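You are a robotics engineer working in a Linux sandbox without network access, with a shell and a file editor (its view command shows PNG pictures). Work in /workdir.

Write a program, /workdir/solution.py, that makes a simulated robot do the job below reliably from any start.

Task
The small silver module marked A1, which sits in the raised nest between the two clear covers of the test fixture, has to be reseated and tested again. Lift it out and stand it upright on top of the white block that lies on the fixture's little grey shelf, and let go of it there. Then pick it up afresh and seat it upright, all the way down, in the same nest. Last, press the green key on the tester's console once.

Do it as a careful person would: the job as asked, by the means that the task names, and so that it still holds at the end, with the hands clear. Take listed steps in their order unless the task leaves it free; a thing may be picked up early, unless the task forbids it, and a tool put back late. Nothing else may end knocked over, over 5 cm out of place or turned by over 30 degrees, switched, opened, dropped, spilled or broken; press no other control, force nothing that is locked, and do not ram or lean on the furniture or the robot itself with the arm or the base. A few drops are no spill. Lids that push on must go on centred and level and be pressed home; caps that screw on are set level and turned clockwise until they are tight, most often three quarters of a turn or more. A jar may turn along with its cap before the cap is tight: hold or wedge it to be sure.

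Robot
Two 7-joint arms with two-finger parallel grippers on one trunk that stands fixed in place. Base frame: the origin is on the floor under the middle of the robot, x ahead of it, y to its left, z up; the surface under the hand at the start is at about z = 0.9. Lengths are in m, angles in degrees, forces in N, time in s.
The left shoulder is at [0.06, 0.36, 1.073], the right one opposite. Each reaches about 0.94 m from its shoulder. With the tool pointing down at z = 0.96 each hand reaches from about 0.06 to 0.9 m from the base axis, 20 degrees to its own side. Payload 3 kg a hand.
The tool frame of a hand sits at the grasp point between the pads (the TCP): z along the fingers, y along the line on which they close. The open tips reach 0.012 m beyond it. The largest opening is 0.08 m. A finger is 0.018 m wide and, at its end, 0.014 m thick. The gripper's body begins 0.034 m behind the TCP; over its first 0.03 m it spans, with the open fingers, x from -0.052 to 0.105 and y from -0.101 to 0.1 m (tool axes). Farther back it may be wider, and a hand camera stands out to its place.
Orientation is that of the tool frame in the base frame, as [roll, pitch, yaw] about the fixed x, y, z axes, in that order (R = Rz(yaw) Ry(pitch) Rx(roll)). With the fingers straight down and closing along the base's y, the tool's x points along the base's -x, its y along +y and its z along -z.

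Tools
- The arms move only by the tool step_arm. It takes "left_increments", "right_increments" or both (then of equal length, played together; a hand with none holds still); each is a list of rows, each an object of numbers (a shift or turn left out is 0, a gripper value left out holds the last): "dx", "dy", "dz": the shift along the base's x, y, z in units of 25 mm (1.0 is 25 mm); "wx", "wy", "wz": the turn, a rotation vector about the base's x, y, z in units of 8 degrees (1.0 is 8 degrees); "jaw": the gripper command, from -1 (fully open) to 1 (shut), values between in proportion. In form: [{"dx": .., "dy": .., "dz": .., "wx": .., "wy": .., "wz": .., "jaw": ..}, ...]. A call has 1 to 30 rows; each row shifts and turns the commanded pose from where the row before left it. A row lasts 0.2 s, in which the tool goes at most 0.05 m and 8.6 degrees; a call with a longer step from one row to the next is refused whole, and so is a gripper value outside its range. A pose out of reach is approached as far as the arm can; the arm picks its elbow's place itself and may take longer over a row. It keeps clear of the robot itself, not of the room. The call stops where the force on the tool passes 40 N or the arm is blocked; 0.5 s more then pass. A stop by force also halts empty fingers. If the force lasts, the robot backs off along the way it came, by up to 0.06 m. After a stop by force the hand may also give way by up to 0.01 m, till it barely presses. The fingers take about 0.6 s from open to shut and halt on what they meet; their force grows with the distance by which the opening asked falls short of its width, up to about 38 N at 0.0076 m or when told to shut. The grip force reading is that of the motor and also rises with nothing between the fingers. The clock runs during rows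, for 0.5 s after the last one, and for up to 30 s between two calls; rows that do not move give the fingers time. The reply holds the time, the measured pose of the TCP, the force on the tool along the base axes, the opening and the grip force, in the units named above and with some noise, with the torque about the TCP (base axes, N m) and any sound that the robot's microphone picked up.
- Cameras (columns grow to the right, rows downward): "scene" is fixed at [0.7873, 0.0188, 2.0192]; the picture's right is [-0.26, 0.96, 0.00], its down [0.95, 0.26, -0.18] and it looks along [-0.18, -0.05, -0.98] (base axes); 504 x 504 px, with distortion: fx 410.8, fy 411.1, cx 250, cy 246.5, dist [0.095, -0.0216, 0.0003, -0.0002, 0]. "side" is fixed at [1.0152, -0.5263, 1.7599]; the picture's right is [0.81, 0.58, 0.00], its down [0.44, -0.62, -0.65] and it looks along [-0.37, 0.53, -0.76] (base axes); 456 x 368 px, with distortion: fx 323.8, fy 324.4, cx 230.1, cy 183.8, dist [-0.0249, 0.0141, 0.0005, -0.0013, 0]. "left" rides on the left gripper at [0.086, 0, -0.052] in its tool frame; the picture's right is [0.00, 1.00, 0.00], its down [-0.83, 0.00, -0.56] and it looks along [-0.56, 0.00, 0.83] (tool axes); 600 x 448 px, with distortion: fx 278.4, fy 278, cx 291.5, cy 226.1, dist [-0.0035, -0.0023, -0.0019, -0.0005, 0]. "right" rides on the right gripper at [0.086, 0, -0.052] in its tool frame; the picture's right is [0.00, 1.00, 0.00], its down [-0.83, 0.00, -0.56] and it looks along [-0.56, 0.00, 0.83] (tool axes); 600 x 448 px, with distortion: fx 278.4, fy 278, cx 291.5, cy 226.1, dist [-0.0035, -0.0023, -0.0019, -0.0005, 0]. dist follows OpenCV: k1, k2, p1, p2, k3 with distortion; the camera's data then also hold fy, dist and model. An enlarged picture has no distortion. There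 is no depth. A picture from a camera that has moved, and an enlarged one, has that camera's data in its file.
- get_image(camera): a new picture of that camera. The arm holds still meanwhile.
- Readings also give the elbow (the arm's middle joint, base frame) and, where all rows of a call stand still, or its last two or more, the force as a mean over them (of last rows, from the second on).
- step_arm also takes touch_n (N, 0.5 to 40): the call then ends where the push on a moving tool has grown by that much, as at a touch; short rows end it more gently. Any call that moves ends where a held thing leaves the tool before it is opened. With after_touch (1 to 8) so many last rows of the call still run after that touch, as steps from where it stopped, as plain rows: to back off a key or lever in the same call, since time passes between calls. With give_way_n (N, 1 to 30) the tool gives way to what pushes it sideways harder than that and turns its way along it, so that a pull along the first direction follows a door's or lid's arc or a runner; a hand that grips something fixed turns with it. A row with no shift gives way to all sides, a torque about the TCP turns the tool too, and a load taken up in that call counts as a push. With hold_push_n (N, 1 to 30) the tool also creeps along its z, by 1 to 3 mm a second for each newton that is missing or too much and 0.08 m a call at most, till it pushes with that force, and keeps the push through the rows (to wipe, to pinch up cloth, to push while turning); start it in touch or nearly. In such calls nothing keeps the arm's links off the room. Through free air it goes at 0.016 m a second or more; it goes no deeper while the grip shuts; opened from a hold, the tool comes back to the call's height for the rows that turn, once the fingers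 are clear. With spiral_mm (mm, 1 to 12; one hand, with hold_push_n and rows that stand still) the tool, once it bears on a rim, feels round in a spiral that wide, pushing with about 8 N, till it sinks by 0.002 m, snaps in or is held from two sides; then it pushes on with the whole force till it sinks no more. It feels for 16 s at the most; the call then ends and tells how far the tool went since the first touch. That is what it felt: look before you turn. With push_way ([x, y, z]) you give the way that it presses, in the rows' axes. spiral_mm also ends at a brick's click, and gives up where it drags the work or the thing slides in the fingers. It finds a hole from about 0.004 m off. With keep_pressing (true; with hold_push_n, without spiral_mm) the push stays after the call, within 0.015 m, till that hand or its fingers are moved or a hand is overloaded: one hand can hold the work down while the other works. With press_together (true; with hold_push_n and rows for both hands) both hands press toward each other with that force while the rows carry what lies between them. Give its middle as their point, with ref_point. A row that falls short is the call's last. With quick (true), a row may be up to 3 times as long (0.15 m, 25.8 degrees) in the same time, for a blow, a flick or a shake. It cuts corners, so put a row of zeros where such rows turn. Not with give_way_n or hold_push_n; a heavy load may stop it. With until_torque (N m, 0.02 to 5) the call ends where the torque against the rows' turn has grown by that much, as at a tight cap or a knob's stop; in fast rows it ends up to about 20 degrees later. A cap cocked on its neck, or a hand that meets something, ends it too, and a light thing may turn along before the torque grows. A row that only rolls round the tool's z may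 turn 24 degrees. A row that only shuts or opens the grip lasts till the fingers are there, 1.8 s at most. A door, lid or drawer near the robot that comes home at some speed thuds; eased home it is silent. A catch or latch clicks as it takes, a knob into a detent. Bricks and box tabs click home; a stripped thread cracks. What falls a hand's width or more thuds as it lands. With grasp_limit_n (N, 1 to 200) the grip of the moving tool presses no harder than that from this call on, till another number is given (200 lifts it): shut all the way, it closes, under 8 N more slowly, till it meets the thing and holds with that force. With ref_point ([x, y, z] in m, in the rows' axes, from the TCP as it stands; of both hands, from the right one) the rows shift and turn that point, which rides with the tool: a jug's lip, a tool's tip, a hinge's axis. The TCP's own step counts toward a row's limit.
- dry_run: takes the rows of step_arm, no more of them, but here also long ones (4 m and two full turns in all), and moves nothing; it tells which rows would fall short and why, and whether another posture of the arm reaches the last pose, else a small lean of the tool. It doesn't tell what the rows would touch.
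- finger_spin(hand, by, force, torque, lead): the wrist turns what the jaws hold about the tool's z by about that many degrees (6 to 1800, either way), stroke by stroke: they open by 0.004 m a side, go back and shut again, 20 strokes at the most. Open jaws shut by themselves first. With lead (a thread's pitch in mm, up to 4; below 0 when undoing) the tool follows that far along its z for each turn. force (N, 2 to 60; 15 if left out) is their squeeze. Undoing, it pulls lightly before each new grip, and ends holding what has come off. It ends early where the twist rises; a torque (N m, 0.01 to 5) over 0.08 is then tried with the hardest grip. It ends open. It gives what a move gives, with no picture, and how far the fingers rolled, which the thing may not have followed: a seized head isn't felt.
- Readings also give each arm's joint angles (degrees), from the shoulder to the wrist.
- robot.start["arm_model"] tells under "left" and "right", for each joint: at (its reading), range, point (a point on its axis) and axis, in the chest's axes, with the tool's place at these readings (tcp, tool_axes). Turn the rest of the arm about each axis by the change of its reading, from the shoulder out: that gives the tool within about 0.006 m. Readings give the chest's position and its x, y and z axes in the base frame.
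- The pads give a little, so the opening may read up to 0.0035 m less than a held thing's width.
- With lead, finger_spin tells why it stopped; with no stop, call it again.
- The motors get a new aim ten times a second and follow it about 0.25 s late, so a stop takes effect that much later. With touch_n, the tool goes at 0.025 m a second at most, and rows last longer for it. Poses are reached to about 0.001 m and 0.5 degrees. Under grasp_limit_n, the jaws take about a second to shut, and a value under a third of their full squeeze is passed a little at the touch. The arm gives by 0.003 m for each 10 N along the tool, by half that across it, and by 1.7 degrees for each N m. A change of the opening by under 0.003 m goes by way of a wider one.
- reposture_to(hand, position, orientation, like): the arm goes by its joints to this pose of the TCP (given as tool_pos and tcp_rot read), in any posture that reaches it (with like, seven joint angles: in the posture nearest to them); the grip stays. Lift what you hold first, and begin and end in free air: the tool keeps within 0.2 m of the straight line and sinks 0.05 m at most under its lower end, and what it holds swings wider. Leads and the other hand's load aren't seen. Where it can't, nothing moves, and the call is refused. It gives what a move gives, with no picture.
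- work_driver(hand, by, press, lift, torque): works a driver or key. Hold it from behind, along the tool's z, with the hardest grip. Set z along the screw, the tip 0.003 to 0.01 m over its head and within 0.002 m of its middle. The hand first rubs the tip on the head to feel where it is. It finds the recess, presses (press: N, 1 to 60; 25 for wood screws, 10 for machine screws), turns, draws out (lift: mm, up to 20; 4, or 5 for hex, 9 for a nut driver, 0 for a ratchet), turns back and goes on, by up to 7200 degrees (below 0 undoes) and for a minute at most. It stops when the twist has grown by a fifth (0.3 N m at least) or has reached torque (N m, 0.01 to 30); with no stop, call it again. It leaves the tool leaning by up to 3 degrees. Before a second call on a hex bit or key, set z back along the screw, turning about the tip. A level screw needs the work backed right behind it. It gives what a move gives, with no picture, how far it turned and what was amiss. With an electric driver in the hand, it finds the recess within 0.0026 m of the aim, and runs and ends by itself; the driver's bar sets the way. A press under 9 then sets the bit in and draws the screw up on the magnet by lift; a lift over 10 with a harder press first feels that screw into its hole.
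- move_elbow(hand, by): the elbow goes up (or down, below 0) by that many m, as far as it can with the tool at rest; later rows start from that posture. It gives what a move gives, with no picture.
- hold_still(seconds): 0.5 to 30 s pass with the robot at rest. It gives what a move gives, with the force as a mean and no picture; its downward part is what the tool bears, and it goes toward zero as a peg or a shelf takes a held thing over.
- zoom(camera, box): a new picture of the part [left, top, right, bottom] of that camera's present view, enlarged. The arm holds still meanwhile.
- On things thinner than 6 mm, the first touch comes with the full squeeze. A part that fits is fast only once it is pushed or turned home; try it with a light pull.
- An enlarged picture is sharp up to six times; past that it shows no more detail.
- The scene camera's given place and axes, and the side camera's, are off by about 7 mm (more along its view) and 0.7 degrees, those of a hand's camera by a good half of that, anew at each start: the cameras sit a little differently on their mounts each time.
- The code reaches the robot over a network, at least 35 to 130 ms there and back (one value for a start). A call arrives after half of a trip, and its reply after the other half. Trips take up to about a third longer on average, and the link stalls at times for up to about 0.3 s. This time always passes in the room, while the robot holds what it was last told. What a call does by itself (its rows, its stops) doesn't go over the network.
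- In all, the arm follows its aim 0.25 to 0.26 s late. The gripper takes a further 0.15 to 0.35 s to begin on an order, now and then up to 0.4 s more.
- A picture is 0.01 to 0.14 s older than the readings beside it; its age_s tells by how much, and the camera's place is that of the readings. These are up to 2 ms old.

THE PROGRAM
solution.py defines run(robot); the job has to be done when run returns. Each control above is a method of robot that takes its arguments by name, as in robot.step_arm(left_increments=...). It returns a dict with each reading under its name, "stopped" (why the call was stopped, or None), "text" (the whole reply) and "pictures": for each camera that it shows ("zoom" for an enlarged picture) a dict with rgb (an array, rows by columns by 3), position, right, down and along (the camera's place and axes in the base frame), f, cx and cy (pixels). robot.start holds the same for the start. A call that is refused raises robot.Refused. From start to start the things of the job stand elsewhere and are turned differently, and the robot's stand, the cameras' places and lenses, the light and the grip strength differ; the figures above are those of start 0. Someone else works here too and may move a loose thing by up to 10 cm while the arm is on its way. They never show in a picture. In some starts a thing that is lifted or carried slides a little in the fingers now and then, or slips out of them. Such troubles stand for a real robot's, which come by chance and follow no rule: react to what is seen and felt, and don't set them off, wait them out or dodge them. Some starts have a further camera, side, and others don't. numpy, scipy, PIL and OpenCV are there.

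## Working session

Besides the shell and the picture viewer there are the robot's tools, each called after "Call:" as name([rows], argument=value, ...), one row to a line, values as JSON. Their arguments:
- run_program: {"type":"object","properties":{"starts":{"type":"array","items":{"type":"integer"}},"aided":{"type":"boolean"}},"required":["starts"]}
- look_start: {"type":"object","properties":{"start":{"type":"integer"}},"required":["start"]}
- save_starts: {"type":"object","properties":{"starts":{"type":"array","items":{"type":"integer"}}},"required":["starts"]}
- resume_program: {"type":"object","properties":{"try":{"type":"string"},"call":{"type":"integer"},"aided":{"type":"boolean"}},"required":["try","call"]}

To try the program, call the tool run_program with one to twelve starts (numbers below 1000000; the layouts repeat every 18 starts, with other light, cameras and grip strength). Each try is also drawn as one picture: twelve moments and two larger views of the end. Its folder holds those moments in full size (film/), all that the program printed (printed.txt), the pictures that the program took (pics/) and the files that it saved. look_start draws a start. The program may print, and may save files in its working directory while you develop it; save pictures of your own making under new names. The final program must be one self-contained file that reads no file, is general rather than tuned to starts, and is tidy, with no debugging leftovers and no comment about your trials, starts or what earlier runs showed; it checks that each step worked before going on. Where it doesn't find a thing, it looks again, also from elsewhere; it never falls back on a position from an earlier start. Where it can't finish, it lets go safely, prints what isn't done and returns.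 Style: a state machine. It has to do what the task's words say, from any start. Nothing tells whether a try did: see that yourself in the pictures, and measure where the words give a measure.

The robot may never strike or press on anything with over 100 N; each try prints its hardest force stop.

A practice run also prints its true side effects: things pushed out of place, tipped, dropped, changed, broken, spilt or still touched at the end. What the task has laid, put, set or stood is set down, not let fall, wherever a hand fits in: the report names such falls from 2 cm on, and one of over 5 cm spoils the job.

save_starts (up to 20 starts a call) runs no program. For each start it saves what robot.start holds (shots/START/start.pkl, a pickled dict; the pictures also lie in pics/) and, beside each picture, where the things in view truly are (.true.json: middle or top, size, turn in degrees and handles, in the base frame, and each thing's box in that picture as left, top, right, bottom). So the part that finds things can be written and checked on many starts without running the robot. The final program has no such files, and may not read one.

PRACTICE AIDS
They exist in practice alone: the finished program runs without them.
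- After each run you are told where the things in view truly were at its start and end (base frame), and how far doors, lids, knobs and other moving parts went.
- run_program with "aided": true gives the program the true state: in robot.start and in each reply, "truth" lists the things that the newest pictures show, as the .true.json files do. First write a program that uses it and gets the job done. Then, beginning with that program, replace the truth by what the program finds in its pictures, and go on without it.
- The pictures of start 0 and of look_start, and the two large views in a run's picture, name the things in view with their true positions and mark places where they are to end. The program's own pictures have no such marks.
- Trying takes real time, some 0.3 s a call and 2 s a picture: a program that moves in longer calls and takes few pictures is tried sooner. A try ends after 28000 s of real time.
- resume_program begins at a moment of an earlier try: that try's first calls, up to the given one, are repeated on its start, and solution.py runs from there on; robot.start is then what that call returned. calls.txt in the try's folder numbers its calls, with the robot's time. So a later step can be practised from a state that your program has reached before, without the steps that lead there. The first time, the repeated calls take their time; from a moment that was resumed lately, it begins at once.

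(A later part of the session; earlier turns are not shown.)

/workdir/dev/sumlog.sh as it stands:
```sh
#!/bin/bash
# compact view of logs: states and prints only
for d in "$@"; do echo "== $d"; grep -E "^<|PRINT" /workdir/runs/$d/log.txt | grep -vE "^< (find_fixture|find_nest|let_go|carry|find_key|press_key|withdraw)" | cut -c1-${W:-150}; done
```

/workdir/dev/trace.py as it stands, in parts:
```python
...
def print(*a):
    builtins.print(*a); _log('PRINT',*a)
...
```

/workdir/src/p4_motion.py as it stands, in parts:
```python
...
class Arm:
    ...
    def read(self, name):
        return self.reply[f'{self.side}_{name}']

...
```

Call:
run_program(starts=[15,9,16,3,2,13])

```text
start 15: the program ran to its end; ended at 433 s after 321 calls; force stops 0; side effects: none; picture: runs/021_start15/film.png
truly, at the start (base frame, m): small silver module middle [0.848, -0.329, 0.96], turned 90.0 degrees; white setting block middle [0.649, -0.18, 0.964], turned 90.0 degrees; green test key middle [0.792, 0.315, 0.963], slid to -0.0 (shut 0.0, open 0.004); right clamp lever middle [0.765, -0.08, 0.957], turned to -0.0 degrees (shut 0.0, open 59.0); right clamp bar middle [0.765, -0.104, 0.917], turned to -1.0 degrees (shut -3.0, open 90.0); small silver module middle [0.605, 0.197, 0.918], turned 87.0 degrees; small silver module middle [0.605, 0.252, 0.918], turned 89.0 degrees; small silver module middle [0.605, 0.307, 0.918], turned 91.0 degrees; small silver module middle [0.665, 0.197, 0.918], turned 88.0 degrees; small silver module middle [0.665, 0.252, 0.918], turned 90.0 degrees; black module tray middle [0.635, 0.28, 0.906], turned 90.0 degrees; small silver module middle [0.665, 0.307, 0.918], turned 92.0 degrees; red emergency stop middle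 [0.797, 0.094, 0.986], slid to 0.0 (shut 0.0, open 0.008); small silver module middle [0.605, 0.362, 0.918], turned 93.0 degrees; yellow insulation key middle [0.792, 0.211, 0.963], slid to -0.0 (shut 0.0, open 0.004); white reset key middle [0.792, 0.159, 0.963], slid to -0.0 (shut 0.0, open 0.004)
truly, at the end (base frame, m): small silver module middle [0.847, -0.329, 0.96], turned 90.0 degrees; white setting block middle [0.649, -0.18, 0.964], turned 90.0 degrees; green test key middle [0.792, 0.315, 0.963], slid to -0.0 (shut 0.0, open 0.004); small silver module middle [0.605, 0.362, 0.918], turned 93.0 degrees; small silver module middle [0.605, 0.307, 0.918], turned 91.0 degrees; small silver module middle [0.605, 0.252, 0.918], turned 89.0 degrees; small silver module middle [0.665, 0.307, 0.918], turned 92.0 degrees; green circuit board middle [0.606, 0.461, 0.91], turned 93.0 degrees; black module tray middle [0.635, 0.28, 0.906], turned 90.0 degrees; small silver module middle [0.665, 0.252, 0.918], turned 90.0 degrees; small silver module middle [0.605, 0.197, 0.918], turned 87.0 degrees; right clamp lever middle [0.765, -0.08, 0.957], turned to -0.0 degrees (shut 0.0, open 59.0); blue program key middle [0.792, 0.263, 0.963], slid to -0.0 (shut 0.0, open 0.004); green circuit board middle [0.606, 0.535, 0.91], turned 94.0 degrees; small silver module middle [0.665, 0.197, 0.918], turned 88.0 degrees; blue board tray middle [0.635, 0.535, 0.904], turned 90.0 degrees
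truly, parts that move: green test key slides from 0 (shut) to 4 (open) mm: -0 at the start, -0 to 4 on the way, -0 at the end; right clamp lever turns from 0 (shut) to 59 (open) degrees: -0 at the start, -0 to -0 on the way, -0 at the end; right clamp bar turns from -3 (shut) to 90 (open) degrees: -1 at the start, -1 to -1 on the way, -1 at the end; red emergency stop slides from 0 (shut) to 8 (open) mm: 0 at the start, 0 to 0 on the way, 0 at the end; yellow insulation key slides from 0 (shut) to 4 (open) mm: -0 at the start, -0 to -0 on the way, -0 at the end; white reset key slides from 0 (shut) to 4 (open) mm: -0 at the start, -0 to -0 on the way, -0 at the end; blue program key slides from 0 (shut) to 4 (open) mm: -0 at the start, -0 to -0 on the way, -0 at the end; programming cover turns from 0 (shut) to 100 (open) degrees: -0 at the start, -0 to -0 on the way, -0 at the end
The module slipped out of the fingers.
The white block does not show where it was.
The module slipped out of the fingers.
The module slipped out of the fingers.
The module slipped out of the fingers.
The module slipped out of the fingers.
The module is reseated and the green key pressed.

start 9: the program ran to its end; ended at 430 s after 265 calls; force stops 0; side effects: none; picture: runs/021_start9/film.png
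truly, at the start (base frame, m): small silver module middle [0.848, -0.329, 0.96], turned 90.0 degrees; white setting block middle [0.649, -0.179, 0.964], turned 90.0 degrees; green test key middle [0.792, 0.315, 0.963], slid to -0.0 (shut 0.0, open 0.004); small silver module middle [0.588, 0.218, 0.918], turned 87.0 degrees; small silver module middle [0.588, 0.273, 0.918], turned 89.0 degrees; right clamp lever middle [0.765, -0.08, 0.957], turned to -0.0 degrees (shut 0.0, open 59.0); small silver module middle [0.588, 0.328, 0.918], turned 91.0 degrees; insulation test cover middle [0.835, -0.226, 0.932], turned to -0.0 degrees (shut 0.0, open 100.0); small silver module middle [0.648, 0.218, 0.918], turned 88.0 degrees; small silver module middle [0.648, 0.273, 0.918], turned 90.0 degrees; right clamp bar middle [0.765, -0.104, 0.917], turned to -1.0 degrees (shut -3.0, open 90.0); black module tray middle [0.618, 0.3, 0.906], turned 90.0 degrees; small silver module middle [0.648, 0.328, 0.918], turned 92.0 degrees; small silver module middle [0.588, 0.383, 0.918], turned 93.0 degrees; green earth wire middle [0.882, -0.366, 0.958]; yellow insulation key middle [0.792, 0.211, 0.963], slid to -0.0 (shut 0.0, open 0.004)
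truly, at the end (base frame, m): small silver module middle [0.847, -0.329, 0.96], turned 90.0 degrees; white setting block middle [0.649, -0.179, 0.964], turned 90.0 degrees; green test key middle [0.792, 0.315, 0.963], slid to -0.0 (shut 0.0, open 0.004); small silver module middle [0.588, 0.383, 0.918], turned 93.0 degrees; small silver module middle [0.588, 0.328, 0.918], turned 91.0 degrees; small silver module middle [0.588, 0.273, 0.918], turned 89.0 degrees; small silver module middle [0.648, 0.328, 0.918], turned 92.0 degrees; right clamp lever middle [0.765, -0.08, 0.957], turned to -0.0 degrees (shut 0.0, open 59.0); black module tray middle [0.618, 0.3, 0.906], turned 90.0 degrees; small silver module middle [0.648, 0.273, 0.918], turned 90.0 degrees; insulation test cover middle [0.835, -0.226, 0.932], turned to -0.0 degrees (shut 0.0, open 100.0); small silver module middle [0.588, 0.218, 0.918], turned 87.0 degrees; green circuit board middle [0.589, 0.481, 0.91], turned 93.0 degrees; right clamp bar middle [0.765, -0.104, 0.917], turned to -1.0 degrees (shut -3.0, open 90.0); small silver module middle [0.648, 0.218, 0.918], turned 88.0 degrees; blue program key middle [0.792, 0.263, 0.963], slid to -0.0 (shut 0.0, open 0.004)
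truly, parts that move: green test key slides from 0 (shut) to 4 (open) mm: -0 at the start, -0 to 4 on the way, -0 at the end; right clamp lever turns from 0 (shut) to 59 (open) degrees: -0 at the start, -0 to -0 on the way, -0 at the end; insulation test cover turns from 0 (shut) to 100 (open) degrees: -0 at the start, -0 to -0 on the way, -0 at the end; right clamp bar turns from -3 (shut) to 90 (open) degrees: -1 at the start, -1 to -1 on the way, -1 at the end; yellow insulation key slides from 0 (shut) to 4 (open) mm: -0 at the start, -0 to -0 on the way, -0 at the end; programming cover turns from 0 (shut) to 100 (open) degrees: -0 at the start, -0 to -0 on the way, -0 at the end; test probe slides from 0 (shut) to 12 (open) mm: -0 at the start, -0 to -0 on the way, -0 at the end; left clamp bar turns from -3 (shut) to 90 (open) degrees: -1.7 at the start, -1.7 to -1.7 on the way, -1.7 at the end
The module slipped out of the fingers.
The module slipped out of the fingers.
The fingers did not get the module.
The white block does not show where it was.
The module slipped out of the fingers.
The module slipped out of the fingers.
The module is reseated and the green key pressed.

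start 16: the program ran to its end; ended at 247 s after 155 calls; force stops 0; side effects: none; picture: runs/021_start16/film.png
truly, at the start (base frame, m): small silver module middle [0.898, -0.329, 0.96], turned 90.0 degrees; white setting block middle [0.699, -0.18, 0.964], turned 90.0 degrees; green test key middle [0.842, 0.315, 0.963], slid to -0.0 (shut 0.0, open 0.004); small silver module middle [0.687, 0.217, 0.918], turned 87.0 degrees; small silver module middle [0.687, 0.272, 0.918], turned 89.0 degrees
truly, at the end (base frame, m): small silver module middle [0.897, -0.329, 0.96], turned 90.0 degrees; white setting block middle [0.699, -0.178, 0.964], turned 91.0 degrees; green test key middle [0.842, 0.315, 0.963], slid to -0.0 (shut 0.0, open 0.004); small silver module middle [0.687, 0.382, 0.918], turned 93.0 degrees; small silver module middle [0.687, 0.327, 0.918], turned 91.0 degrees; small silver module middle [0.687, 0.272, 0.918], turned 89.0 degrees; green circuit board middle [0.688, 0.481, 0.91], turned 93.0 degrees; small silver module middle [0.687, 0.217, 0.918], turned 87.0 degrees; small silver module middle [0.747, 0.327, 0.918], turned 92.0 degrees; black module tray middle [0.717, 0.3, 0.906], turned 90.0 degrees; small silver module middle [0.747, 0.272, 0.918], turned 90.0 degrees; small silver module middle [0.747, 0.217, 0.918], turned 88.0 degrees; green circuit board middle [0.688, 0.555, 0.91], turned 94.0 degrees; blue program key middle [0.842, 0.263, 0.963], slid to -0.0 (shut 0.0, open 0.004); blue board tray middle [0.717, 0.555, 0.904], turned 90.0 degrees; yellow insulation key middle [0.842, 0.211, 0.963], slid to -0.0 (shut 0.0, open 0.004)
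truly, parts that move: green test key slides from 0 (shut) to 4 (open) mm: -0 at the start, -0 to 4 on the way, -0 at the end; blue program key slides from 0 (shut) to 4 (open) mm: -0 at the start, -0 to -0 on the way, -0 at the end; yellow insulation key slides from 0 (shut) to 4 (open) mm: -0 at the start, -0 to -0 on the way, -0 at the end; insulation test cover turns from 0 (shut) to 100 (open) degrees: -0 at the start, -0 to -0 on the way, -0 at the end; programming cover turns from 0 (shut) to 100 (open) degrees: -0 at the start, -0 to -0 on the way, -0 at the end; test probe slides from 0 (shut) to 12 (open) mm: -0 at the start, -0 to -0 on the way, -0 at the end; right clamp bar turns from -3 (shut) to 90 (open) degrees: -1 at the start, -1 to -1 on the way, -1 at the end; left clamp bar turns from -3 (shut) to 90 (open) degrees: -1.7 at the start, -1.7 to -1.7 on the way, -1.7 at the end
The module slipped out of the fingers.
The module slipped out of the fingers.
The module slipped out of the fingers.
The module is reseated and the green key pressed.

start 3: the program ran to its end; ended at 342 s after 226 calls; force stops 0; side effects: none; picture: runs/021_start3/film.png
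truly, at the start (base frame, m): small silver module middle [0.848, -0.329, 0.96], turned 90.0 degrees; white setting block middle [0.649, -0.18, 0.964], turned 90.0 degrees; green test key middle [0.792, 0.315, 0.963], slid to -0.0 (shut 0.0, open 0.004); small silver module middle [0.648, 0.272, 0.918], turned 89.0 degrees; small silver module middle [0.648, 0.327, 0.918], turned 91.0 degrees; right clamp lever middle [0.765, -0.08, 0.957], turned to -0.0 degrees (shut 0.0, open 59.0); small silver module middle [0.648, 0.217, 0.918], turned 87.0 degrees; insulation test cover middle [0.835, -0.227, 0.932], turned to -0.0 degrees (shut 0.0, open 100.0); small silver module middle [0.648, 0.382, 0.918], turned 93.0 degrees; green earth wire middle [0.882, -0.366, 0.958]; black module tray middle [0.678, 0.3, 0.906], turned 90.0 degrees; right clamp bar middle [0.765, -0.104, 0.917], turned to -1.0 degrees (shut -3.0, open 90.0); small silver module middle [0.708, 0.272, 0.918], turned 90.0 degrees; small silver module middle [0.708, 0.327, 0.918], turned 92.0 degrees; programming cover middle [0.837, -0.432, 0.933], turned to -0.0 degrees (shut 0.0, open 100.0); small silver module middle [0.708, 0.217, 0.918], turned 88.0 degrees
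truly, at the end (base frame, m): small silver module middle [0.847, -0.331, 0.96], turned 90.0 degrees; white setting block middle [0.647, -0.182, 0.964], turned 92.0 degrees; green test key middle [0.792, 0.315, 0.963], slid to -0.0 (shut 0.0, open 0.004); small silver module middle [0.648, 0.382, 0.918], turned 93.0 degrees; small silver module middle [0.648, 0.327, 0.918], turned 91.0 degrees; small silver module middle [0.648, 0.272, 0.918], turned 89.0 degrees; small silver module middle [0.708, 0.327, 0.918], turned 92.0 degrees; black module tray middle [0.678, 0.3, 0.906], turned 90.0 degrees; green circuit board middle [0.649, 0.481, 0.91], turned 93.0 degrees; small silver module middle [0.648, 0.217, 0.918], turned 87.0 degrees; small silver module middle [0.708, 0.272, 0.918], turned 90.0 degrees; blue program key middle [0.792, 0.263, 0.963], slid to -0.0 (shut 0.0, open 0.004); small silver module middle [0.708, 0.217, 0.918], turned 88.0 degrees; yellow insulation key middle [0.792, 0.211, 0.963], slid to -0.0 (shut 0.0, open 0.004); right clamp lever middle [0.765, -0.08, 0.957], turned to -0.0 degrees (shut 0.0, open 59.0); green circuit board middle [0.649, 0.555, 0.91], turned 94.0 degrees
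truly, parts that move: green test key slides from 0 (shut) to 4 (open) mm: -0 at the start, -0 to 4 on the way, -0 at the end; right clamp lever turns from 0 (shut) to 59 (open) degrees: -0 at the start, -0 to -0 on the way, -0 at the end; insulation test cover turns from 0 (shut) to 100 (open) degrees: -0 at the start, -0 to -0 on the way, -0 at the end; right clamp bar turns from -3 (shut) to 90 (open) degrees: -1 at the start, -1 to -1 on the way, -1 at the end; programming cover turns from 0 (shut) to 100 (open) degrees: -0 at the start, -0 to -0 on the way, -0 at the end; blue program key slides from 0 (shut) to 4 (open) mm: -0 at the start, -0 to -0 on the way, -0 at the end; yellow insulation key slides from 0 (shut) to 4 (open) mm: -0 at the start, -0 to -0 on the way, -0 at the end; test probe slides from 0 (shut) to 12 (open) mm: -0 at the start, -0 to -0 on the way, -0 at the end
The module slipped out of the fingers.
The module slipped out of the fingers.
The module slipped out of the fingers.
The module slipped out of the fingers.
The module slipped out of the fingers.
The module is reseated and the green key pressed.

start 2: the program ran to its end; ended at 580 s after 380 calls; force stops 0; side effects: none; picture: runs/021_start2/film.png
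truly, at the start (base frame, m): small silver module middle [0.848, -0.329, 0.96], turned 90.0 degrees; white setting block middle [0.649, -0.18, 0.964], turned 90.0 degrees; green test key middle [0.792, 0.315, 0.963], slid to -0.0 (shut 0.0, open 0.004); small silver module middle [0.605, 0.304, 0.918], turned 89.0 degrees; small silver module middle [0.605, 0.249, 0.918], turned 87.0 degrees; small silver module middle [0.605, 0.359, 0.918], turned 91.0 degrees; small silver module middle [0.665, 0.305, 0.918], turned 90.0 degrees; small silver module middle [0.665, 0.249, 0.918], turned 88.0 degrees; black module tray middle [0.635, 0.332, 0.906], turned 90.0 degrees; small silver module middle [0.665, 0.36, 0.918], turned 92.0 degrees; small silver module middle [0.605, 0.415, 0.918], turned 93.0 degrees; blue program key middle [0.792, 0.263, 0.963], slid to -0.0 (shut 0.0, open 0.004); yellow insulation key middle [0.792, 0.211, 0.963], slid to -0.0 (shut 0.0, open 0.004); white reset key middle [0.792, 0.159, 0.963], slid to -0.0 (shut 0.0, open 0.004); green circuit board middle [0.606, 0.513, 0.91], turned 93.0 degrees; red emergency stop middle [0.797, 0.094, 0.986], slid to 0.0 (shut 0.0, open 0.008)
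truly, at the end (base frame, m): small silver module middle [0.847, -0.328, 0.96], turned 90.0 degrees; white setting block middle [0.649, -0.18, 0.964], turned 90.0 degrees; green test key middle [0.792, 0.315, 0.963], slid to -0.0 (shut 0.0, open 0.004); small silver module middle [0.605, 0.359, 0.918], turned 91.0 degrees; small silver module middle [0.605, 0.415, 0.918], turned 93.0 degrees; small silver module middle [0.605, 0.304, 0.918], turned 89.0 degrees; small silver module middle [0.665, 0.36, 0.918], turned 92.0 degrees; small silver module middle [0.605, 0.249, 0.918], turned 87.0 degrees; small silver module middle [0.665, 0.305, 0.918], turned 90.0 degrees; black module tray middle [0.635, 0.332, 0.906], turned 90.0 degrees; small silver module middle [0.665, 0.249, 0.918], turned 88.0 degrees; green circuit board middle [0.606, 0.513, 0.91], turned 93.0 degrees; blue program key middle [0.792, 0.263, 0.963], slid to -0.0 (shut 0.0, open 0.004); yellow insulation key middle [0.792, 0.211, 0.963], slid to -0.0 (shut 0.0, open 0.004); green circuit board middle [0.606, 0.587, 0.91], turned 94.0 degrees; blue board tray middle [0.635, 0.587, 0.904], turned 90.0 degrees
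truly, parts that move: green test key slides from 0 (shut) to 4 (open) mm: -0 at the start, -0 to 4 on the way, -0 at the end; blue program key slides from 0 (shut) to 4 (open) mm: -0 at the start, -0 to -0 on the way, -0 at the end; yellow insulation key slides from 0 (shut) to 4 (open) mm: -0 at the start, -0 to -0 on the way, -0 at the end; white reset key slides from 0 (shut) to 4 (open) mm: -0 at the start, -0 to -0 on the way, -0 at the end; red emergency stop slides from 0 (shut) to 8 (open) mm: 0 at the start, 0 to 0 on the way, 0 at the end; main switch turns from 0 (shut) to 90 (open) degrees: 90 at the start, 90 to 90 on the way, 90 at the end; insulation test cover turns from 0 (shut) to 100 (open) degrees: -0 at the start, -0 to -0 on the way, -0 at the end; programming cover turns from 0 (shut) to 100 (open) degrees: -0 at the start, -0 to -0 on the way, -0 at the end
The module slipped out of the fingers.
The module slipped out of the fingers.
The module slipped out of the fingers.
The module slipped out of the fingers.
The module slipped out of the fingers.
The module slipped out of the fingers.
The module is reseated and the green key pressed.

start 13: the program ran to its end; ended at 336 s after 210 calls; force stops 0; side effects: none; picture: runs/021_start13/film.png
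truly, at the start (base frame, m): small silver module middle [0.848, -0.329, 0.96], turned 90.0 degrees; white setting block middle [0.649, -0.179, 0.964], turned 90.0 degrees; green test key middle [0.792, 0.315, 0.963], slid to -0.0 (shut 0.0, open 0.004); small silver module middle [0.635, 0.273, 0.918], turned 89.0 degrees; small silver module middle [0.635, 0.218, 0.918], turned 87.0 degrees; right clamp lever middle [0.765, -0.08, 0.957], turned to -0.0 degrees (shut 0.0, open 59.0); small silver module middle [0.635, 0.328, 0.918], turned 91.0 degrees; insulation test cover middle [0.835, -0.226, 0.932], turned to -0.0 degrees (shut 0.0, open 100.0); small silver module middle [0.695, 0.273, 0.918], turned 90.0 degrees; small silver module middle [0.695, 0.218, 0.918], turned 88.0 degrees; small silver module middle [0.635, 0.383, 0.918], turned 93.0 degrees; green earth wire middle [0.882, -0.366, 0.958]; black module tray middle [0.665, 0.3, 0.906], turned 90.0 degrees; right clamp bar middle [0.765, -0.104, 0.917], turned to -1.0 degrees (shut -3.0, open 90.0); small silver module middle [0.695, 0.328, 0.918], turned 92.0 degrees; programming cover middle [0.837, -0.432, 0.933], turned to -0.0 degrees (shut 0.0, open 100.0)
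truly, at the end (base frame, m): small silver module middle [0.847, -0.329, 0.96], turned 90.0 degrees; white setting block middle [0.649, -0.179, 0.964], turned 90.0 degrees; green test key middle [0.792, 0.315, 0.963], slid to -0.0 (shut 0.0, open 0.004); small silver module middle [0.635, 0.383, 0.918], turned 93.0 degrees; small silver module middle [0.635, 0.328, 0.918], turned 91.0 degrees; small silver module middle [0.635, 0.273, 0.918], turned 89.0 degrees; small silver module middle [0.695, 0.328, 0.918], turned 92.0 degrees; black module tray middle [0.665, 0.3, 0.906], turned 90.0 degrees; small silver module middle [0.635, 0.218, 0.918], turned 87.0 degrees; green circuit board middle [0.636, 0.481, 0.91], turned 93.0 degrees; small silver module middle [0.695, 0.273, 0.918], turned 90.0 degrees; blue program key middle [0.792, 0.263, 0.963], slid to -0.0 (shut 0.0, open 0.004); small silver module middle [0.695, 0.218, 0.918], turned 88.0 degrees; right clamp lever middle [0.765, -0.08, 0.957], turned to -0.0 degrees (shut 0.0, open 59.0); insulation test cover middle [0.835, -0.226, 0.932], turned to -0.0 degrees (shut 0.0, open 100.0); yellow insulation key middle [0.792, 0.211, 0.963], slid to -0.0 (shut 0.0, open 0.004)
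truly, parts that move: green test key slides from 0 (shut) to 4 (open) mm: -0 at the start, -0 to 4 on the way, -0 at the end; right clamp lever turns from 0 (shut) to 59 (open) degrees: -0 at the start, -0 to -0 on the way, -0 at the end; insulation test cover turns from 0 (shut) to 100 (open) degrees: -0 at the start, -0 to -0 on the way, -0 at the end; right clamp bar turns from -3 (shut) to 90 (open) degrees: -1 at the start, -1 to -1 on the way, -1 at the end; programming cover turns from 0 (shut) to 100 (open) degrees: -0 at the start, -0 to -0 on the way, -0 at the end; blue program key slides from 0 (shut) to 4 (open) mm: -0 at the start, -0 to -0 on the way, -0 at the end; yellow insulation key slides from 0 (shut) to 4 (open) mm: -0 at the start, -0 to -0 on the way, -0 at the end; test probe slides from 0 (shut) to 12 (open) mm: -0 at the start, -0 to -0 on the way, -0 at the end
The white block does not show where it was.
The module slipped out of the fingers.
The module slipped out of the fingers.
The module slipped out of the fingers.
The module slipped out of the fingers.
The module is reseated and the green key pressed.
```

```bash
cd /workdir; python3 - <<'EOF'
import re,glob,numpy as np
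for d in sorted(glob.glob('runs/021_*')):
    t=open(d+'/log.txt').read()
    J=np.array([eval(m) for m in re.findall(r'step right .*? J (\[[^\]]*\])',t)])
    print(d,J.min(0),J.max(0),t.count('reposture'),t.count('forced drop'),t.count('slipped'))
EOF
grep -h reposture runs/021_*/log.txt; grep "step right" runs/021_start13/log.txt | head -16 | sed 's/F \[.*//' | cut -c1-130;  W=190 dev/sumlog.sh 021_start13 | head -9; grep "< find_nest" runs/021_start3/log.txt; tail -42 runs/021_start3/log.txt | head -24 | sed 's/J \[[^]]*\]//' | cut -c1-170
```

```text
runs/021_start13 [-106  -24   -1   76  -61   -2 -189] [  8  45 116 148  39  86  11] 1 4 4
runs/021_start15 [ -36  -17  -31   75  -84   -2 -171] [ 52  44  46 140  55  83 118] 0 4 5
runs/021_start16 [ -30  -23    0   51  -50    3 -167] [  9  56  49 114  13  99  13] 0 3 3
runs/021_start2 [-104  -22  -63   76  -56   -2 -178] [ 96  43 143 156  57 103 118] 2 4 6
runs/021_start3 [ -35   -1    1   45  -63   -2 -191] [  8  52  48 125  10  97   8] 0 4 5
runs/021_start9 [ -34   -2  -81   49  -61   -1 -192] [ 86  57  48 138  64  95 118] 0 4 4
PRINT reposture [-8.4, -2.5, 15.3, 96.0, 0.5, 86.7, 6.8] None 135.1
PRINT reposture [18.6, -12.9, 9.2, 94.8, 1.9, 97.8, 28.0] None 339.5
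PRINT reposture [19.3, -12.9, 8.5, 94.8, 2.0, 97.8, 27.8] None 439.9
   step right 9  [ 799.6 -327.1 1060.9] [  0. -17.   0.] J [1, 26, 1, 89, -1, 47, 3] 
   step right 16  [ 827.7 -355.6 1034.9] [ 20. -16.  93.] J [-22, 36, 25, 80, 8, 50, -101] 
   step right 9  [ 824.3 -299.  1032.1] [-26. -16.  86.] J [8, 36, 1, 76, -34, 59, -60] 
   step right 17  [ 789.1 -327.2 1017.1] [ -0. -48. 180.] J [-7, 25, 3, 108, -61, -2, -122] 
   step right 7  [ 822.7 -329.9 1024.6] [  0. -17. 180.] J [-24, 37, 35, 83, -28, 50, -163] 
   step right 8  [ 645.2 -202.8 1086.2] [  0. -17. 180.] J [-31, 2, 47, 119, -9, 43, -157] 
   step right 9  [ 634.7 -228.7 1082.7] [ -0. -17. 135.] J [-31, -1, 44, 123, -4, 41, -118] 
   step right 9  [ 827.3 -329.6 1016.5] [ -0. -17. 180.] J [-25, 39, 37, 82, -31, 50, -161] 
   step right 5  [ 827.3 -329.3 1016.4] [ -0. -17. 180.] J [-25, 39, 37, 82, -31, 50, -161] 
   step right 4  [ 831.9 -329.2  997.7] [ -0. -17. 180.] J [-24, 41, 36, 81, -32, 49, -160] 
   step right 3  [ 832.9 -328.9  997.4] [ -0. -17. 180.] J [-24, 41, 36, 81, -32, 49, -160] 
   step right 3  [ 831.9 -329.   996.5] [ -0. -17. 180.] J [-24, 41, 36, 81, -32, 48, -160] 
   step right 3  [ 832.5 -329.7  997.4] [ -0. -17. 180.] J [-24, 41, 36, 81, -32, 49, -160] 
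   step right 16 {'touch_n': 6} [ 840.  -329.4  968.6] [ -0. -17. 180.] J [-23, 45, 35, 80, -33, 47, -160] 
   step right 5  [ 840.2 -329.3  968.3] [  0. -17. 180.] J [-23, 45, 35, 80, -33, 47, -160] 
   step right 5  [ 840.3 -330.   988.4] [  0. -17. 180.] J [-23, 43, 36, 79, -32, 49, -161] 
== 021_start13
< find_block PLAN 14s [ 649.3 -179.1  973. ][ 0.   0.  89.9]
< plan PICK 1s cost 3.16 pick [ -0. -17. 180.] open 0.045 esc [0. 0. 0.] put [ -0. -17. 180.] target [ 649.  -179.1  973.5][ 0.   0.  -0.2]
< pick CARRY 12s 
PRINT The white block does not show where it was.
< stand FIND_BLOCK 3s [ 649.3 -179.1  973. ][ 0.   0.  89.9] held [ 0.7 -0.1 22.4][179.7 -16.8   0.8] at [ 651.2 -178.8 1009.7][ 0.1 -0.2 -0.9]
< find_block CARRY 18s [ 649.4 -178.6  972.1][ 0.  0. 90.]
PRINT forced drop in carry 2 row 2 of 9
PRINT The module slipped out of the fingers.
< find_nest FIND_BLOCK 19s [ 847.2 -329.5  947.5][0.  0.  0.1] mount [-0.3 -2.7  1.2][ 0.  -0.3  0.2]
   step right 10  [ 840.5 -329.3 1005.8] [ -0. -17. 180.]  F [0.8, -0.6, -1.3] op 0.0245  
< carry SEAT 2s 
> seat t 291.4
   picture 49
   module [ 851.  -329.1  985.1][ 0.1 -4.8 -0.5] 0.8
   step right 3  [ 838.5 -328.8  999.7] [  0. -12. 180.]  F [0.2, -0.1, -0.8] op 0.0245  
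   step right 3  [ 839.5 -329.2 1000. ] [ -0. -12. 180.]  F [0.6, -0.2, -0.2] op 0.0245  
   step right 3  [ 839.1 -330.5  999.7] [  0. -12. 180.]  F [-0.8, -0.5, 0.0] op 0.0245  
   step right 3  [ 839.3 -330.1 1000.5] [ -0. -12. 180.]  F [0.4, 0.5, -0.1] op 0.0245  
   step right 13 {'touch_n': 4} [ 837.9 -330.3  976.7] [ -0. -12. 180.]  F [0.6, 0.2, -1.8] op 0.0245  
   step right 3  [ 837.9 -330.2  976.3] [  0. -12. 180.]  F [-0.3, -0.1, 0.2] op 0.0245  
   step right 3  [ 838.  -329.2  976.3] [  0. -12. 181.]  F [-0.3, -0.1, -0.4] op 0.0245  
   step right 3  [ 838.5 -330.1  975.7] [ -0. -12. 180.]  F [-0.3, -0.2, -0.7] op 0.0245  
   step right 7 {'touch_n': 6} [ 839.4 -330.1  968.2] [ -0. -12. 180.]  F [-0.8, 0.2, 0.4] op 0.0245 stopped in row 6 (right hand): the force on the tool changed by as mu
< seat LET_GO 14s held [ 3.9 -0.3 22.8][-1.799e+02 -1.230e+01  1.000e-01] at [ 0.9 -0.5 -0.7][-0.3  0.  -0.2]
> let_go t 305.9
   step right 5  [ 839.4 -330.1  968.2] [ -0. -12. 180.]  F [-0.2, -0.3, 0.2] op 0.0426  
   step right 7  [ 825.6 -329.1 1026.4] [ -0. -12. 180.]  F [0.5, -0.9, 0.6] op 0.0426  
< let_go INSPECT 2s 
> inspect t 309.9
   picture 50
   module [ 847.9 -330.3  947.4][ 0.3  0.4 -0.2] 0.74
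< inspect FIND_KEY 1s [ 847.9 -330.3  947.4][ 0.   0.  -0.2]
> find_key t 309.9
```

```bash
cd /workdir && grep -h -A14 "^> find_block" runs/021_start13/log.txt | grep "picture\|search" | head -12; echo; for d in runs/01[89]_* runs/021_*; do echo -n "$d: "; awk '/^> find_block/{f=1} /^</{f=0} f&&/^   search/{printf "%s ",$NF}' $d/log.txt | cut -c1-110; echo; done | grep .
```

```text
   picture 6
   search [ 648.8 -179.3  972.5][-0.6 -0.1 89.8] 0.81
   picture 7
   search [ 649.3 -179.1  973. ][ 0.7  0.1 89.9] 0.86
   picture 8
   picture 11
   picture 12
   search [ 658.4 -179.7  973.9][ 0.   0.1 89.4] 0.73
   picture 13
   search [ 649.4 -178.6  972.1][ 0.7 -0.4 90. ] 0.76
> search t 68.8
   picture 23

runs/018_start17: 0.96 0.97 0.95 0.95 0.96 
runs/018_start2: 0.96 0.94 0.92 0.96 0.94 0.76 0.68 0.71 0.58 0.75 0.71 0.65 0.62 
runs/018_start3: 0.93 0.91 0.95 0.9 0.9 
runs/018_start4: 0.89 0.96 0.96 0.95 0.92 0.96 0.97 
runs/018_start7: 0.95 0.94 0.95 
runs/018_start8: 0.91 0.89 0.94 0.89 0.94 0.93 0.95 0.92 
runs/019_start10: 0.9 0.91 0.91 0.91 0.91 0.9 0.88 
runs/019_start12: 0.94 
runs/019_start13: 0.82 0.87 0.83 0.76 0.73 0.73 0.73 0.75 0.84 0.73 0.88 
runs/019_start14: 0.96 0.96 0.97 0.95 0.93 0.95 
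runs/019_start15: 0.97 0.94 0.95 0.92 0.97 0.97 0.97 
runs/019_start16: 0.97 0.97 0.96 0.95 0.96 0.96 
runs/019_start6: 0.91 0.91 
runs/019_start9: 0.96 0.94 0.96 0.96 0.96 0.96 0.95 0.95 0.96 0.93 0.95 0.95 0.95 0.92 
runs/021_start13: 0.81 0.86 0.73 0.76 0.83 0.73 0.73 0.88 0.74 
runs/021_start15: 0.97 0.96 0.96 0.91 0.96 0.97 0.95 
runs/021_start16: 0.95 0.96 0.91 0.95 
runs/021_start2: 0.89 0.96 0.94 0.96 0.93 0.96 0.86 
runs/021_start3: 0.93 0.92 0.91 0.9 0.94 0.93 
runs/021_start9: 0.97 0.98 0.94 0.99 0.95 0.92 0.91 
```

```bash
cd /workdir && ls . src dev && cat build.sh && wc -l src/*
```

```text
.:
build.sh
dev
pics
runs
shots
solution.py
src
src_016
start0
tmp

dev:
cal.py
crop.py
drop.py
e1.py
e2.py
e3.py
e4.py
e5.py
e6.py
e6b.py
e7.py
ed.py
f1.py
f2.py
f3.py
h1.py
lib.py
m1.py
m2.py
m3.py
mont.py
only_nest.py
resume15.py
resume7.py
sumlog.sh
t1.py
t10.py
t11.py
t12.py
t13.py
t14.py
t15.py
t16.py
t17.py
t18.py
t19.py
t2.py
t20.py
t21.py
t3.py
t4.py
t5.py
t6.py
t7.py
t8.py
t9.py
trace.py
views.py
vis.py

src:
p0_head.py
p1_geometry.py
p2_things.py
p3_vision.py
p4_motion.py
p5_job.py
#!/bin/bash
cd /workdir; cat src/p0_head.py src/p1_geometry.py src/p2_things.py src/p3_vision.py src/p4_motion.py src/p5_job.py "$@" > solution.py; python3 -c "import ast;ast.parse(open('/workdir/solution.py').read())" && wc -l solution.py
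    9 src/p0_head.py
  146 src/p1_geometry.py
   81 src/p2_things.py
  294 src/p3_vision.py
  321 src/p4_motion.py
  444 src/p5_job.py
 1295 total
```

```bash
cd /workdir && cat src/p0_head.py src/p1_geometry.py src/p2_things.py
```

```text
"""Reseat module A1 and test it again.

The right hand lifts the module out of its nest, stands it on the white block, lets go, picks it up
afresh and seats it; the left hand then presses the green key. Things are found by fitting their edges
in the pictures of the hand cameras. After each release, and after a slip, the module is looked at
again, and the next move is planned from where and how it really lies.
"""
import collections
import contextlib
import enum
import functools
import itertools

import cv2
import numpy as np
from scipy.optimize import least_squares
from scipy.spatial import ConvexHull
from scipy.spatial.transform import Rotation

MM = 0.001
X, Y, Z = np.eye(3)


# ---------------------------------------------------------------- geometry

def frame(position=(0, 0, 0), rotation=np.eye(3)):
    """A pose as a 4 x 4 matrix."""
    pose = np.eye(4)
    pose[:3, :3], pose[:3, 3] = rotation, position
    return pose


def turn(axis, degrees):
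    return Rotation.from_rotvec(np.radians(degrees) * np.asarray(axis, float)).as_matrix()


def shifted(pose, by):
    return frame(by) @ pose


def nudges(steps):
    """Poses from rows of a shift (m) and a rotation vector (rad)."""
    steps = np.atleast_2d(steps)
    poses = np.tile(np.eye(4), (len(steps), 1, 1))
    poses[:, :3, :3] = Rotation.from_rotvec(steps[:, 3:]).as_matrix()
    poses[:, :3, 3] = steps[:, :3]
    return poses


def place(pose, points):
    """Points carried from the axes of a pose, or of a stack of poses, to those outside."""
    points = np.asarray(points, float)
    moved = np.atleast_2d(points) @ np.swapaxes(pose[..., :3, :3], -1, -2) + pose[..., None, :3, 3]
    return moved[..., 0, :] if points.ndim == 1 else moved


def unit(vectors):
    return vectors / (np.linalg.norm(vectors, axis=-1, keepdims=True) + 1e-12)


def angle(a, b):
    return np.degrees(np.arccos(np.clip(unit(a) @ unit(b), -1, 1)))


def heading(pose):
    """How far a pose, or each of a stack, is turned about the vertical."""
    return np.degrees(np.arctan2(pose[..., 1, 0] - pose[..., 0, 1], pose[..., 0, 0] + pose[..., 1, 1]))


def levelled(pose):
    return frame(pose[:3, 3], turn(Z, heading(pose)))


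def along(a, b, spacing):
    """Evenly spaced points between two points, and the direction at each."""
    count = max(1, int(round(np.linalg.norm(b - a) / spacing)))
    share = (np.arange(count)[:, None] + 0.5) / count
    return a + share * (b - a), np.tile(unit(b - a), (count, 1))


class Solid:
    """A convex body."""

    def __init__(self, corners):
        self.corners = np.asarray(corners, float)
        self.planes = np.unique(ConvexHull(self.corners).equations.round(6), axis=0)

    def at(self, pose):
        return Solid(place(pose, self.corners))

    def gap(self, points):
        """How far the points are outside (below 0: inside)."""
        return (points @ self.planes[:, :3].T + self.planes[:, 3]).max(-1)

    def hides(self, points, eye):
        near = points @ self.planes[:, :3].T + self.planes[:, 3] + 0.1 * MM
        far = self.planes[:, :3] @ eye + self.planes[:, 3] + 0.1 * MM
        with np.errstate(divide='ignore', invalid='ignore'):
            crossing = near / (near - far)
        enters = np.where(near > far, crossing, 0).max(1)
        leaves = np.where(near < far, crossing, 1).min(1)
        return np.maximum(enters, 0) < np.minimum(leaves, 1)

    def edges(self):
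        touching = np.abs(self.corners @ self.planes[:, :3].T + self.planes[:, 3]) < 0.01 * MM
        return [(self.corners[i], self.corners[j])
                for i, j in itertools.combinations(range(len(self.corners)), 2)
                if (touching[i] & touching[j]).sum() >= 2]


def box(xs, ys, zs):
    """A box from its limits in mm."""
    return Solid(np.array(list(itertools.product(xs, ys, zs))) * MM)


class Shape:
    """What a thing looks like: points on the edges of its solids and on the outlines of its marks.

    A mark is a closed outline in mm, with its brighter side to the left as seen from outside
    if it is `shaded`.
    """

    def __init__(self, solids, spacing, shaded=(), plain=(), hiding=()):
        self.solids = list(solids) + list(hiding)
        pieces = [(*self._creases(solids, a, b, spacing), False) for solid in solids for a, b in solid.edges()]
        for outlines, signed in ((shaded, True), (plain, False)):
            for outline in outlines:
                outline = np.asarray(outline) * MM
                pieces += [(*along(a, b, spacing * 0.7), signed) for a, b in zip(outline, np.roll(outline, -1, 0))]
        self.points = np.vstack([points for points, _, _ in pieces])
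        self.tangents = np.vstack([tangents for _, tangents, _ in pieces])
        self.signed = np.concatenate([np.full(len(points), signed) for points, _, signed in pieces])
        self.middle = (self.points.min(0) + self.points.max(0)) / 2

    @staticmethod
    def _creases(solids, a, b, spacing):
        """The points of an edge at which the joined solids are neither flat nor closed."""
        points, tangents = along(a, b, spacing)
        across = np.linalg.svd(tangents[:1])[2][1:]
        round_it = np.radians(np.arange(3.0, 360, 10))
        ring = points[:, None] + 0.1 * MM * np.column_stack([np.cos(round_it), np.sin(round_it)]) @ across
        filled = np.any([solid.gap(ring) < 0 for solid in solids], 0).sum(1)
        keep = (filled != 18) & (filled != 36)
        return points[keep], tangents[keep]

    def visible(self, pose, view):
        """Indices of the points that the view should show."""
        eye = place(np.linalg.inv(pose), view.pose[:3, 3])
        world = place(pose, self.points)
        shown = view.holds(world) & (np.abs((unit(self.points - eye) * self.tangents).sum(1)) < 0.95)
        for solid in self.solids:
            shown &= ~solid.hides(self.points, eye)
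        for solid in view.hiding:
            shown &= ~solid.hides(world, view.pose[:3, 3])
        return np.flatnonzero(shown)


# ---------------------------------------------------------------- the things (mm, in their own axes)

LETTERS = [  # "A1" about its middle: the A, its hole, the 1
    [(-4.52, -2.48), (-2.68, 2.48), (-1.46, 2.48), (0.36, -2.48), (-0.66, -2.48), (-1.08, -1.21),
     (-3.06, -1.21), (-3.5, -2.48)],
    [(-2.84, -0.49), (-1.32, -0.49), (-2.08, 1.79)],
    [(1.02, -2.48), (1.02, -1.76), (2.3, -1.76), (2.3, 1.7), (1.08, 0.9), (1.08, 1.66), (2.28, 2.48),
     (3.24, 2.48), (3.24, -1.76), (4.4, -1.76), (4.4, -2.48)]]
LABELS = [  # middle of the letters, their right, their up, their scale, the label's half width, bottom and top
    ((-10.15, 0, 23.45), -Y, X, 1.0, (5.5, -4, 4)),
    ((-19.8, 0, 8.2), -Y, Z, 1.0, (5.5, -4, 4)),
    ((-6.6, -12.65, 14.77), X, Z, 1.28, (10, -7.05, 3.95)),
    ((-6.6, 12.65, 14.77), -X, Z, 1.28, (10, -7.05, 3.95))]
SCREW = np.array([11.45, 0, 15.8])  # on the line through the two screws in the module's sides


def circle(middle, a, b, radius):
    round_it = np.radians(np.arange(0, 360, 20))[:, None]
    return middle + radius * (np.cos(round_it) * a + np.sin(round_it) * b)


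def module_shape():
    """The module: the origin is under its middle, its plug looks along -x."""
    side = [(-15, 0), (20.2, 0), (20.2, 13.9), (14, 23), (-15, 23)]
    solids = [Solid(np.array([(x, y, z) for x, z in side for y in (-12.4, 12.4)]) * MM),
              box((-19.5, -14), (-12.4, 12.4), (0, 13.7)), box((-19.5, -14), (-8.25, 8.25), (14.5, 22.1))]
    ridge = [(6.15, 23), (12, 23), (9.9, 27), (6.15, 27)]
    solids += [Solid(np.array([(x, s * y, z) for x in (-11.4, 12.7) for y, z in ridge]) * MM) for s in (1, -1)]
    printed = []
    for middle, right, up, scale, (half, low, high) in LABELS:
        flat = [[(-half, low), (half, low), (half, high), (-half, high)]] + [np.array(o) * scale for o in LETTERS]
        printed += [middle + np.array(outline) @ [right, up] for outline in flat]
    round_ones = [circle((20.6, 0, 10.1), Y, Z, 3)] + [circle(SCREW + y * Y, X, Z, 4.6) for y in (-12.9, 12.9)]
    screws = [box((8, 15), (12 * s, 15 * s), (12.3, 19.3)) for s in (1, -1)]
    return Shape(solids, MM, printed, round_ones, screws)


def hand_solids(opening):
    """The fingers and then the rest of a hand, in tool axes."""
    inner = opening / MM / 2
    root = [(inner + 5, -7), (inner + 15, -7), (inner + 28, -36), (inner + 10, -36)]
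    solids = []
    for s in (1, -1):
        solids += [box((-9, 9), (s * inner, s * (inner + 14)), (-9, 12)),
                   Solid(np.array([(x, s * y, z) for x in (-10, 10) for y, z in root]) * MM)]
    palm = [(x, y, z) for y in (-101, 101) for x, z in ((-22, -35), (22, -35), (-32, -105), (32, -105))]
    return solids + [Solid(np.array(palm) * MM), box((66, 105), (-20, 20), (-75, -34)),
                     box((20, 90), (-10, 10), (-110, -60)), box((-52, -25), (-25, 25), (-110, -45)),
                     box((-50, 50), (-50, 50), (-270, -105))]


MODULE = module_shape()
MODULE_BOX = box((-19.5, 20.2), (-12.5, 12.5), (-0.5, 27))
BLOCK_HEIGHT = 18.5
BLOCK_BOX = box((-39.5, 39.5), (-25, 25), (-BLOCK_HEIGHT, 0))
BLOCK = Shape([BLOCK_BOX], 3 * MM, [[(-39.5, -25, 0), (39.5, -25, 0), (39.5, 25, 0), (-39.5, 25, 0)]])
KEY_WIDTH, KEY_PITCH, KEY_HEIGHT = 18 * MM, 52 * MM, 16 * MM  # the height is over the nest

# The fixture has the axes of the seated module.
PLATE_TOP, SHELF_TOP = -44.5, 6.5
SHELF = box((-232, -168), (71, 181), (0.5, SHELF_TOP))
SHELF_MIDDLE = SHELF.corners.mean(0)
BAR = box((-87, -74), (-62, 45), (6, 10))
COVERS = [box((-68, 30), (41 * s, 155 * s), (-6, -3)) for s in (1, -1)]
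NEST = [box((-25.5, 25), (13.3 * s, 21 * s), (-8, 4.5)) for s in (1, -1)] + [box((-25.5, -21), (-21, 21), (-8, 12.5))]
FIXTURE = Shape([SHELF, BAR, *COVERS], 8 * MM,
                plain=[[(-246, -237, PLATE_TOP), (114, -237, PLATE_TOP), (114, 256, PLATE_TOP), (-246, 256, PLATE_TOP)]])
OBSTACLES = [
    box((-600, 120), (-250, 900), (-100, PLATE_TOP - 3)), box((-246, 114), (-237, 256), (-60, PLATE_TOP)),
    SHELF, box((-207, -193), (73, 87), (-45, 1)), box((-207, -193), (165, 179), (-45, 1)),
    BAR, box((-84, -68), (-62, 62), (-45, 6)), *COVERS, box((-72, 30), (-157, 157), (-45, -6)), *NEST,
    box((-103, -68), (77, 140), (-9, -2)), box((-103, -68), (-140, -77), (-9, -2)),      # handles
    box((22, 26), (11, 15), (0, 27)), box((19, 26), (-26, -19), (0, 16)),                # pins of the nest
    box((28, 200), (-10, 10), (-45, 19)), box((33, 103), (70, 90), (-45, 0)),            # probe, stop
    box((0, 103), (-103, -70), (-45, 9)), box((200, 400), (-400, 400), (-100, 600)),     # hook, gantry
    box((-103, -65), (200, 275), (-45, -10)), box((-94, -72), (237, 261), (-10, 42)),    # clamp, its lever
    box((-70, 30), (-300, -180), (-45, 40)),                                             # other clamp
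    box((-60, 50), (265, 350), (-45, 900)), box((-65, 60), (185, 275), (-45, 15)),       # post, its bracket
    box((-100, 200), (365, 750), (-100, 55)), box((-300, -100), (480, 900), (-100, -10))]  # console, tray
```

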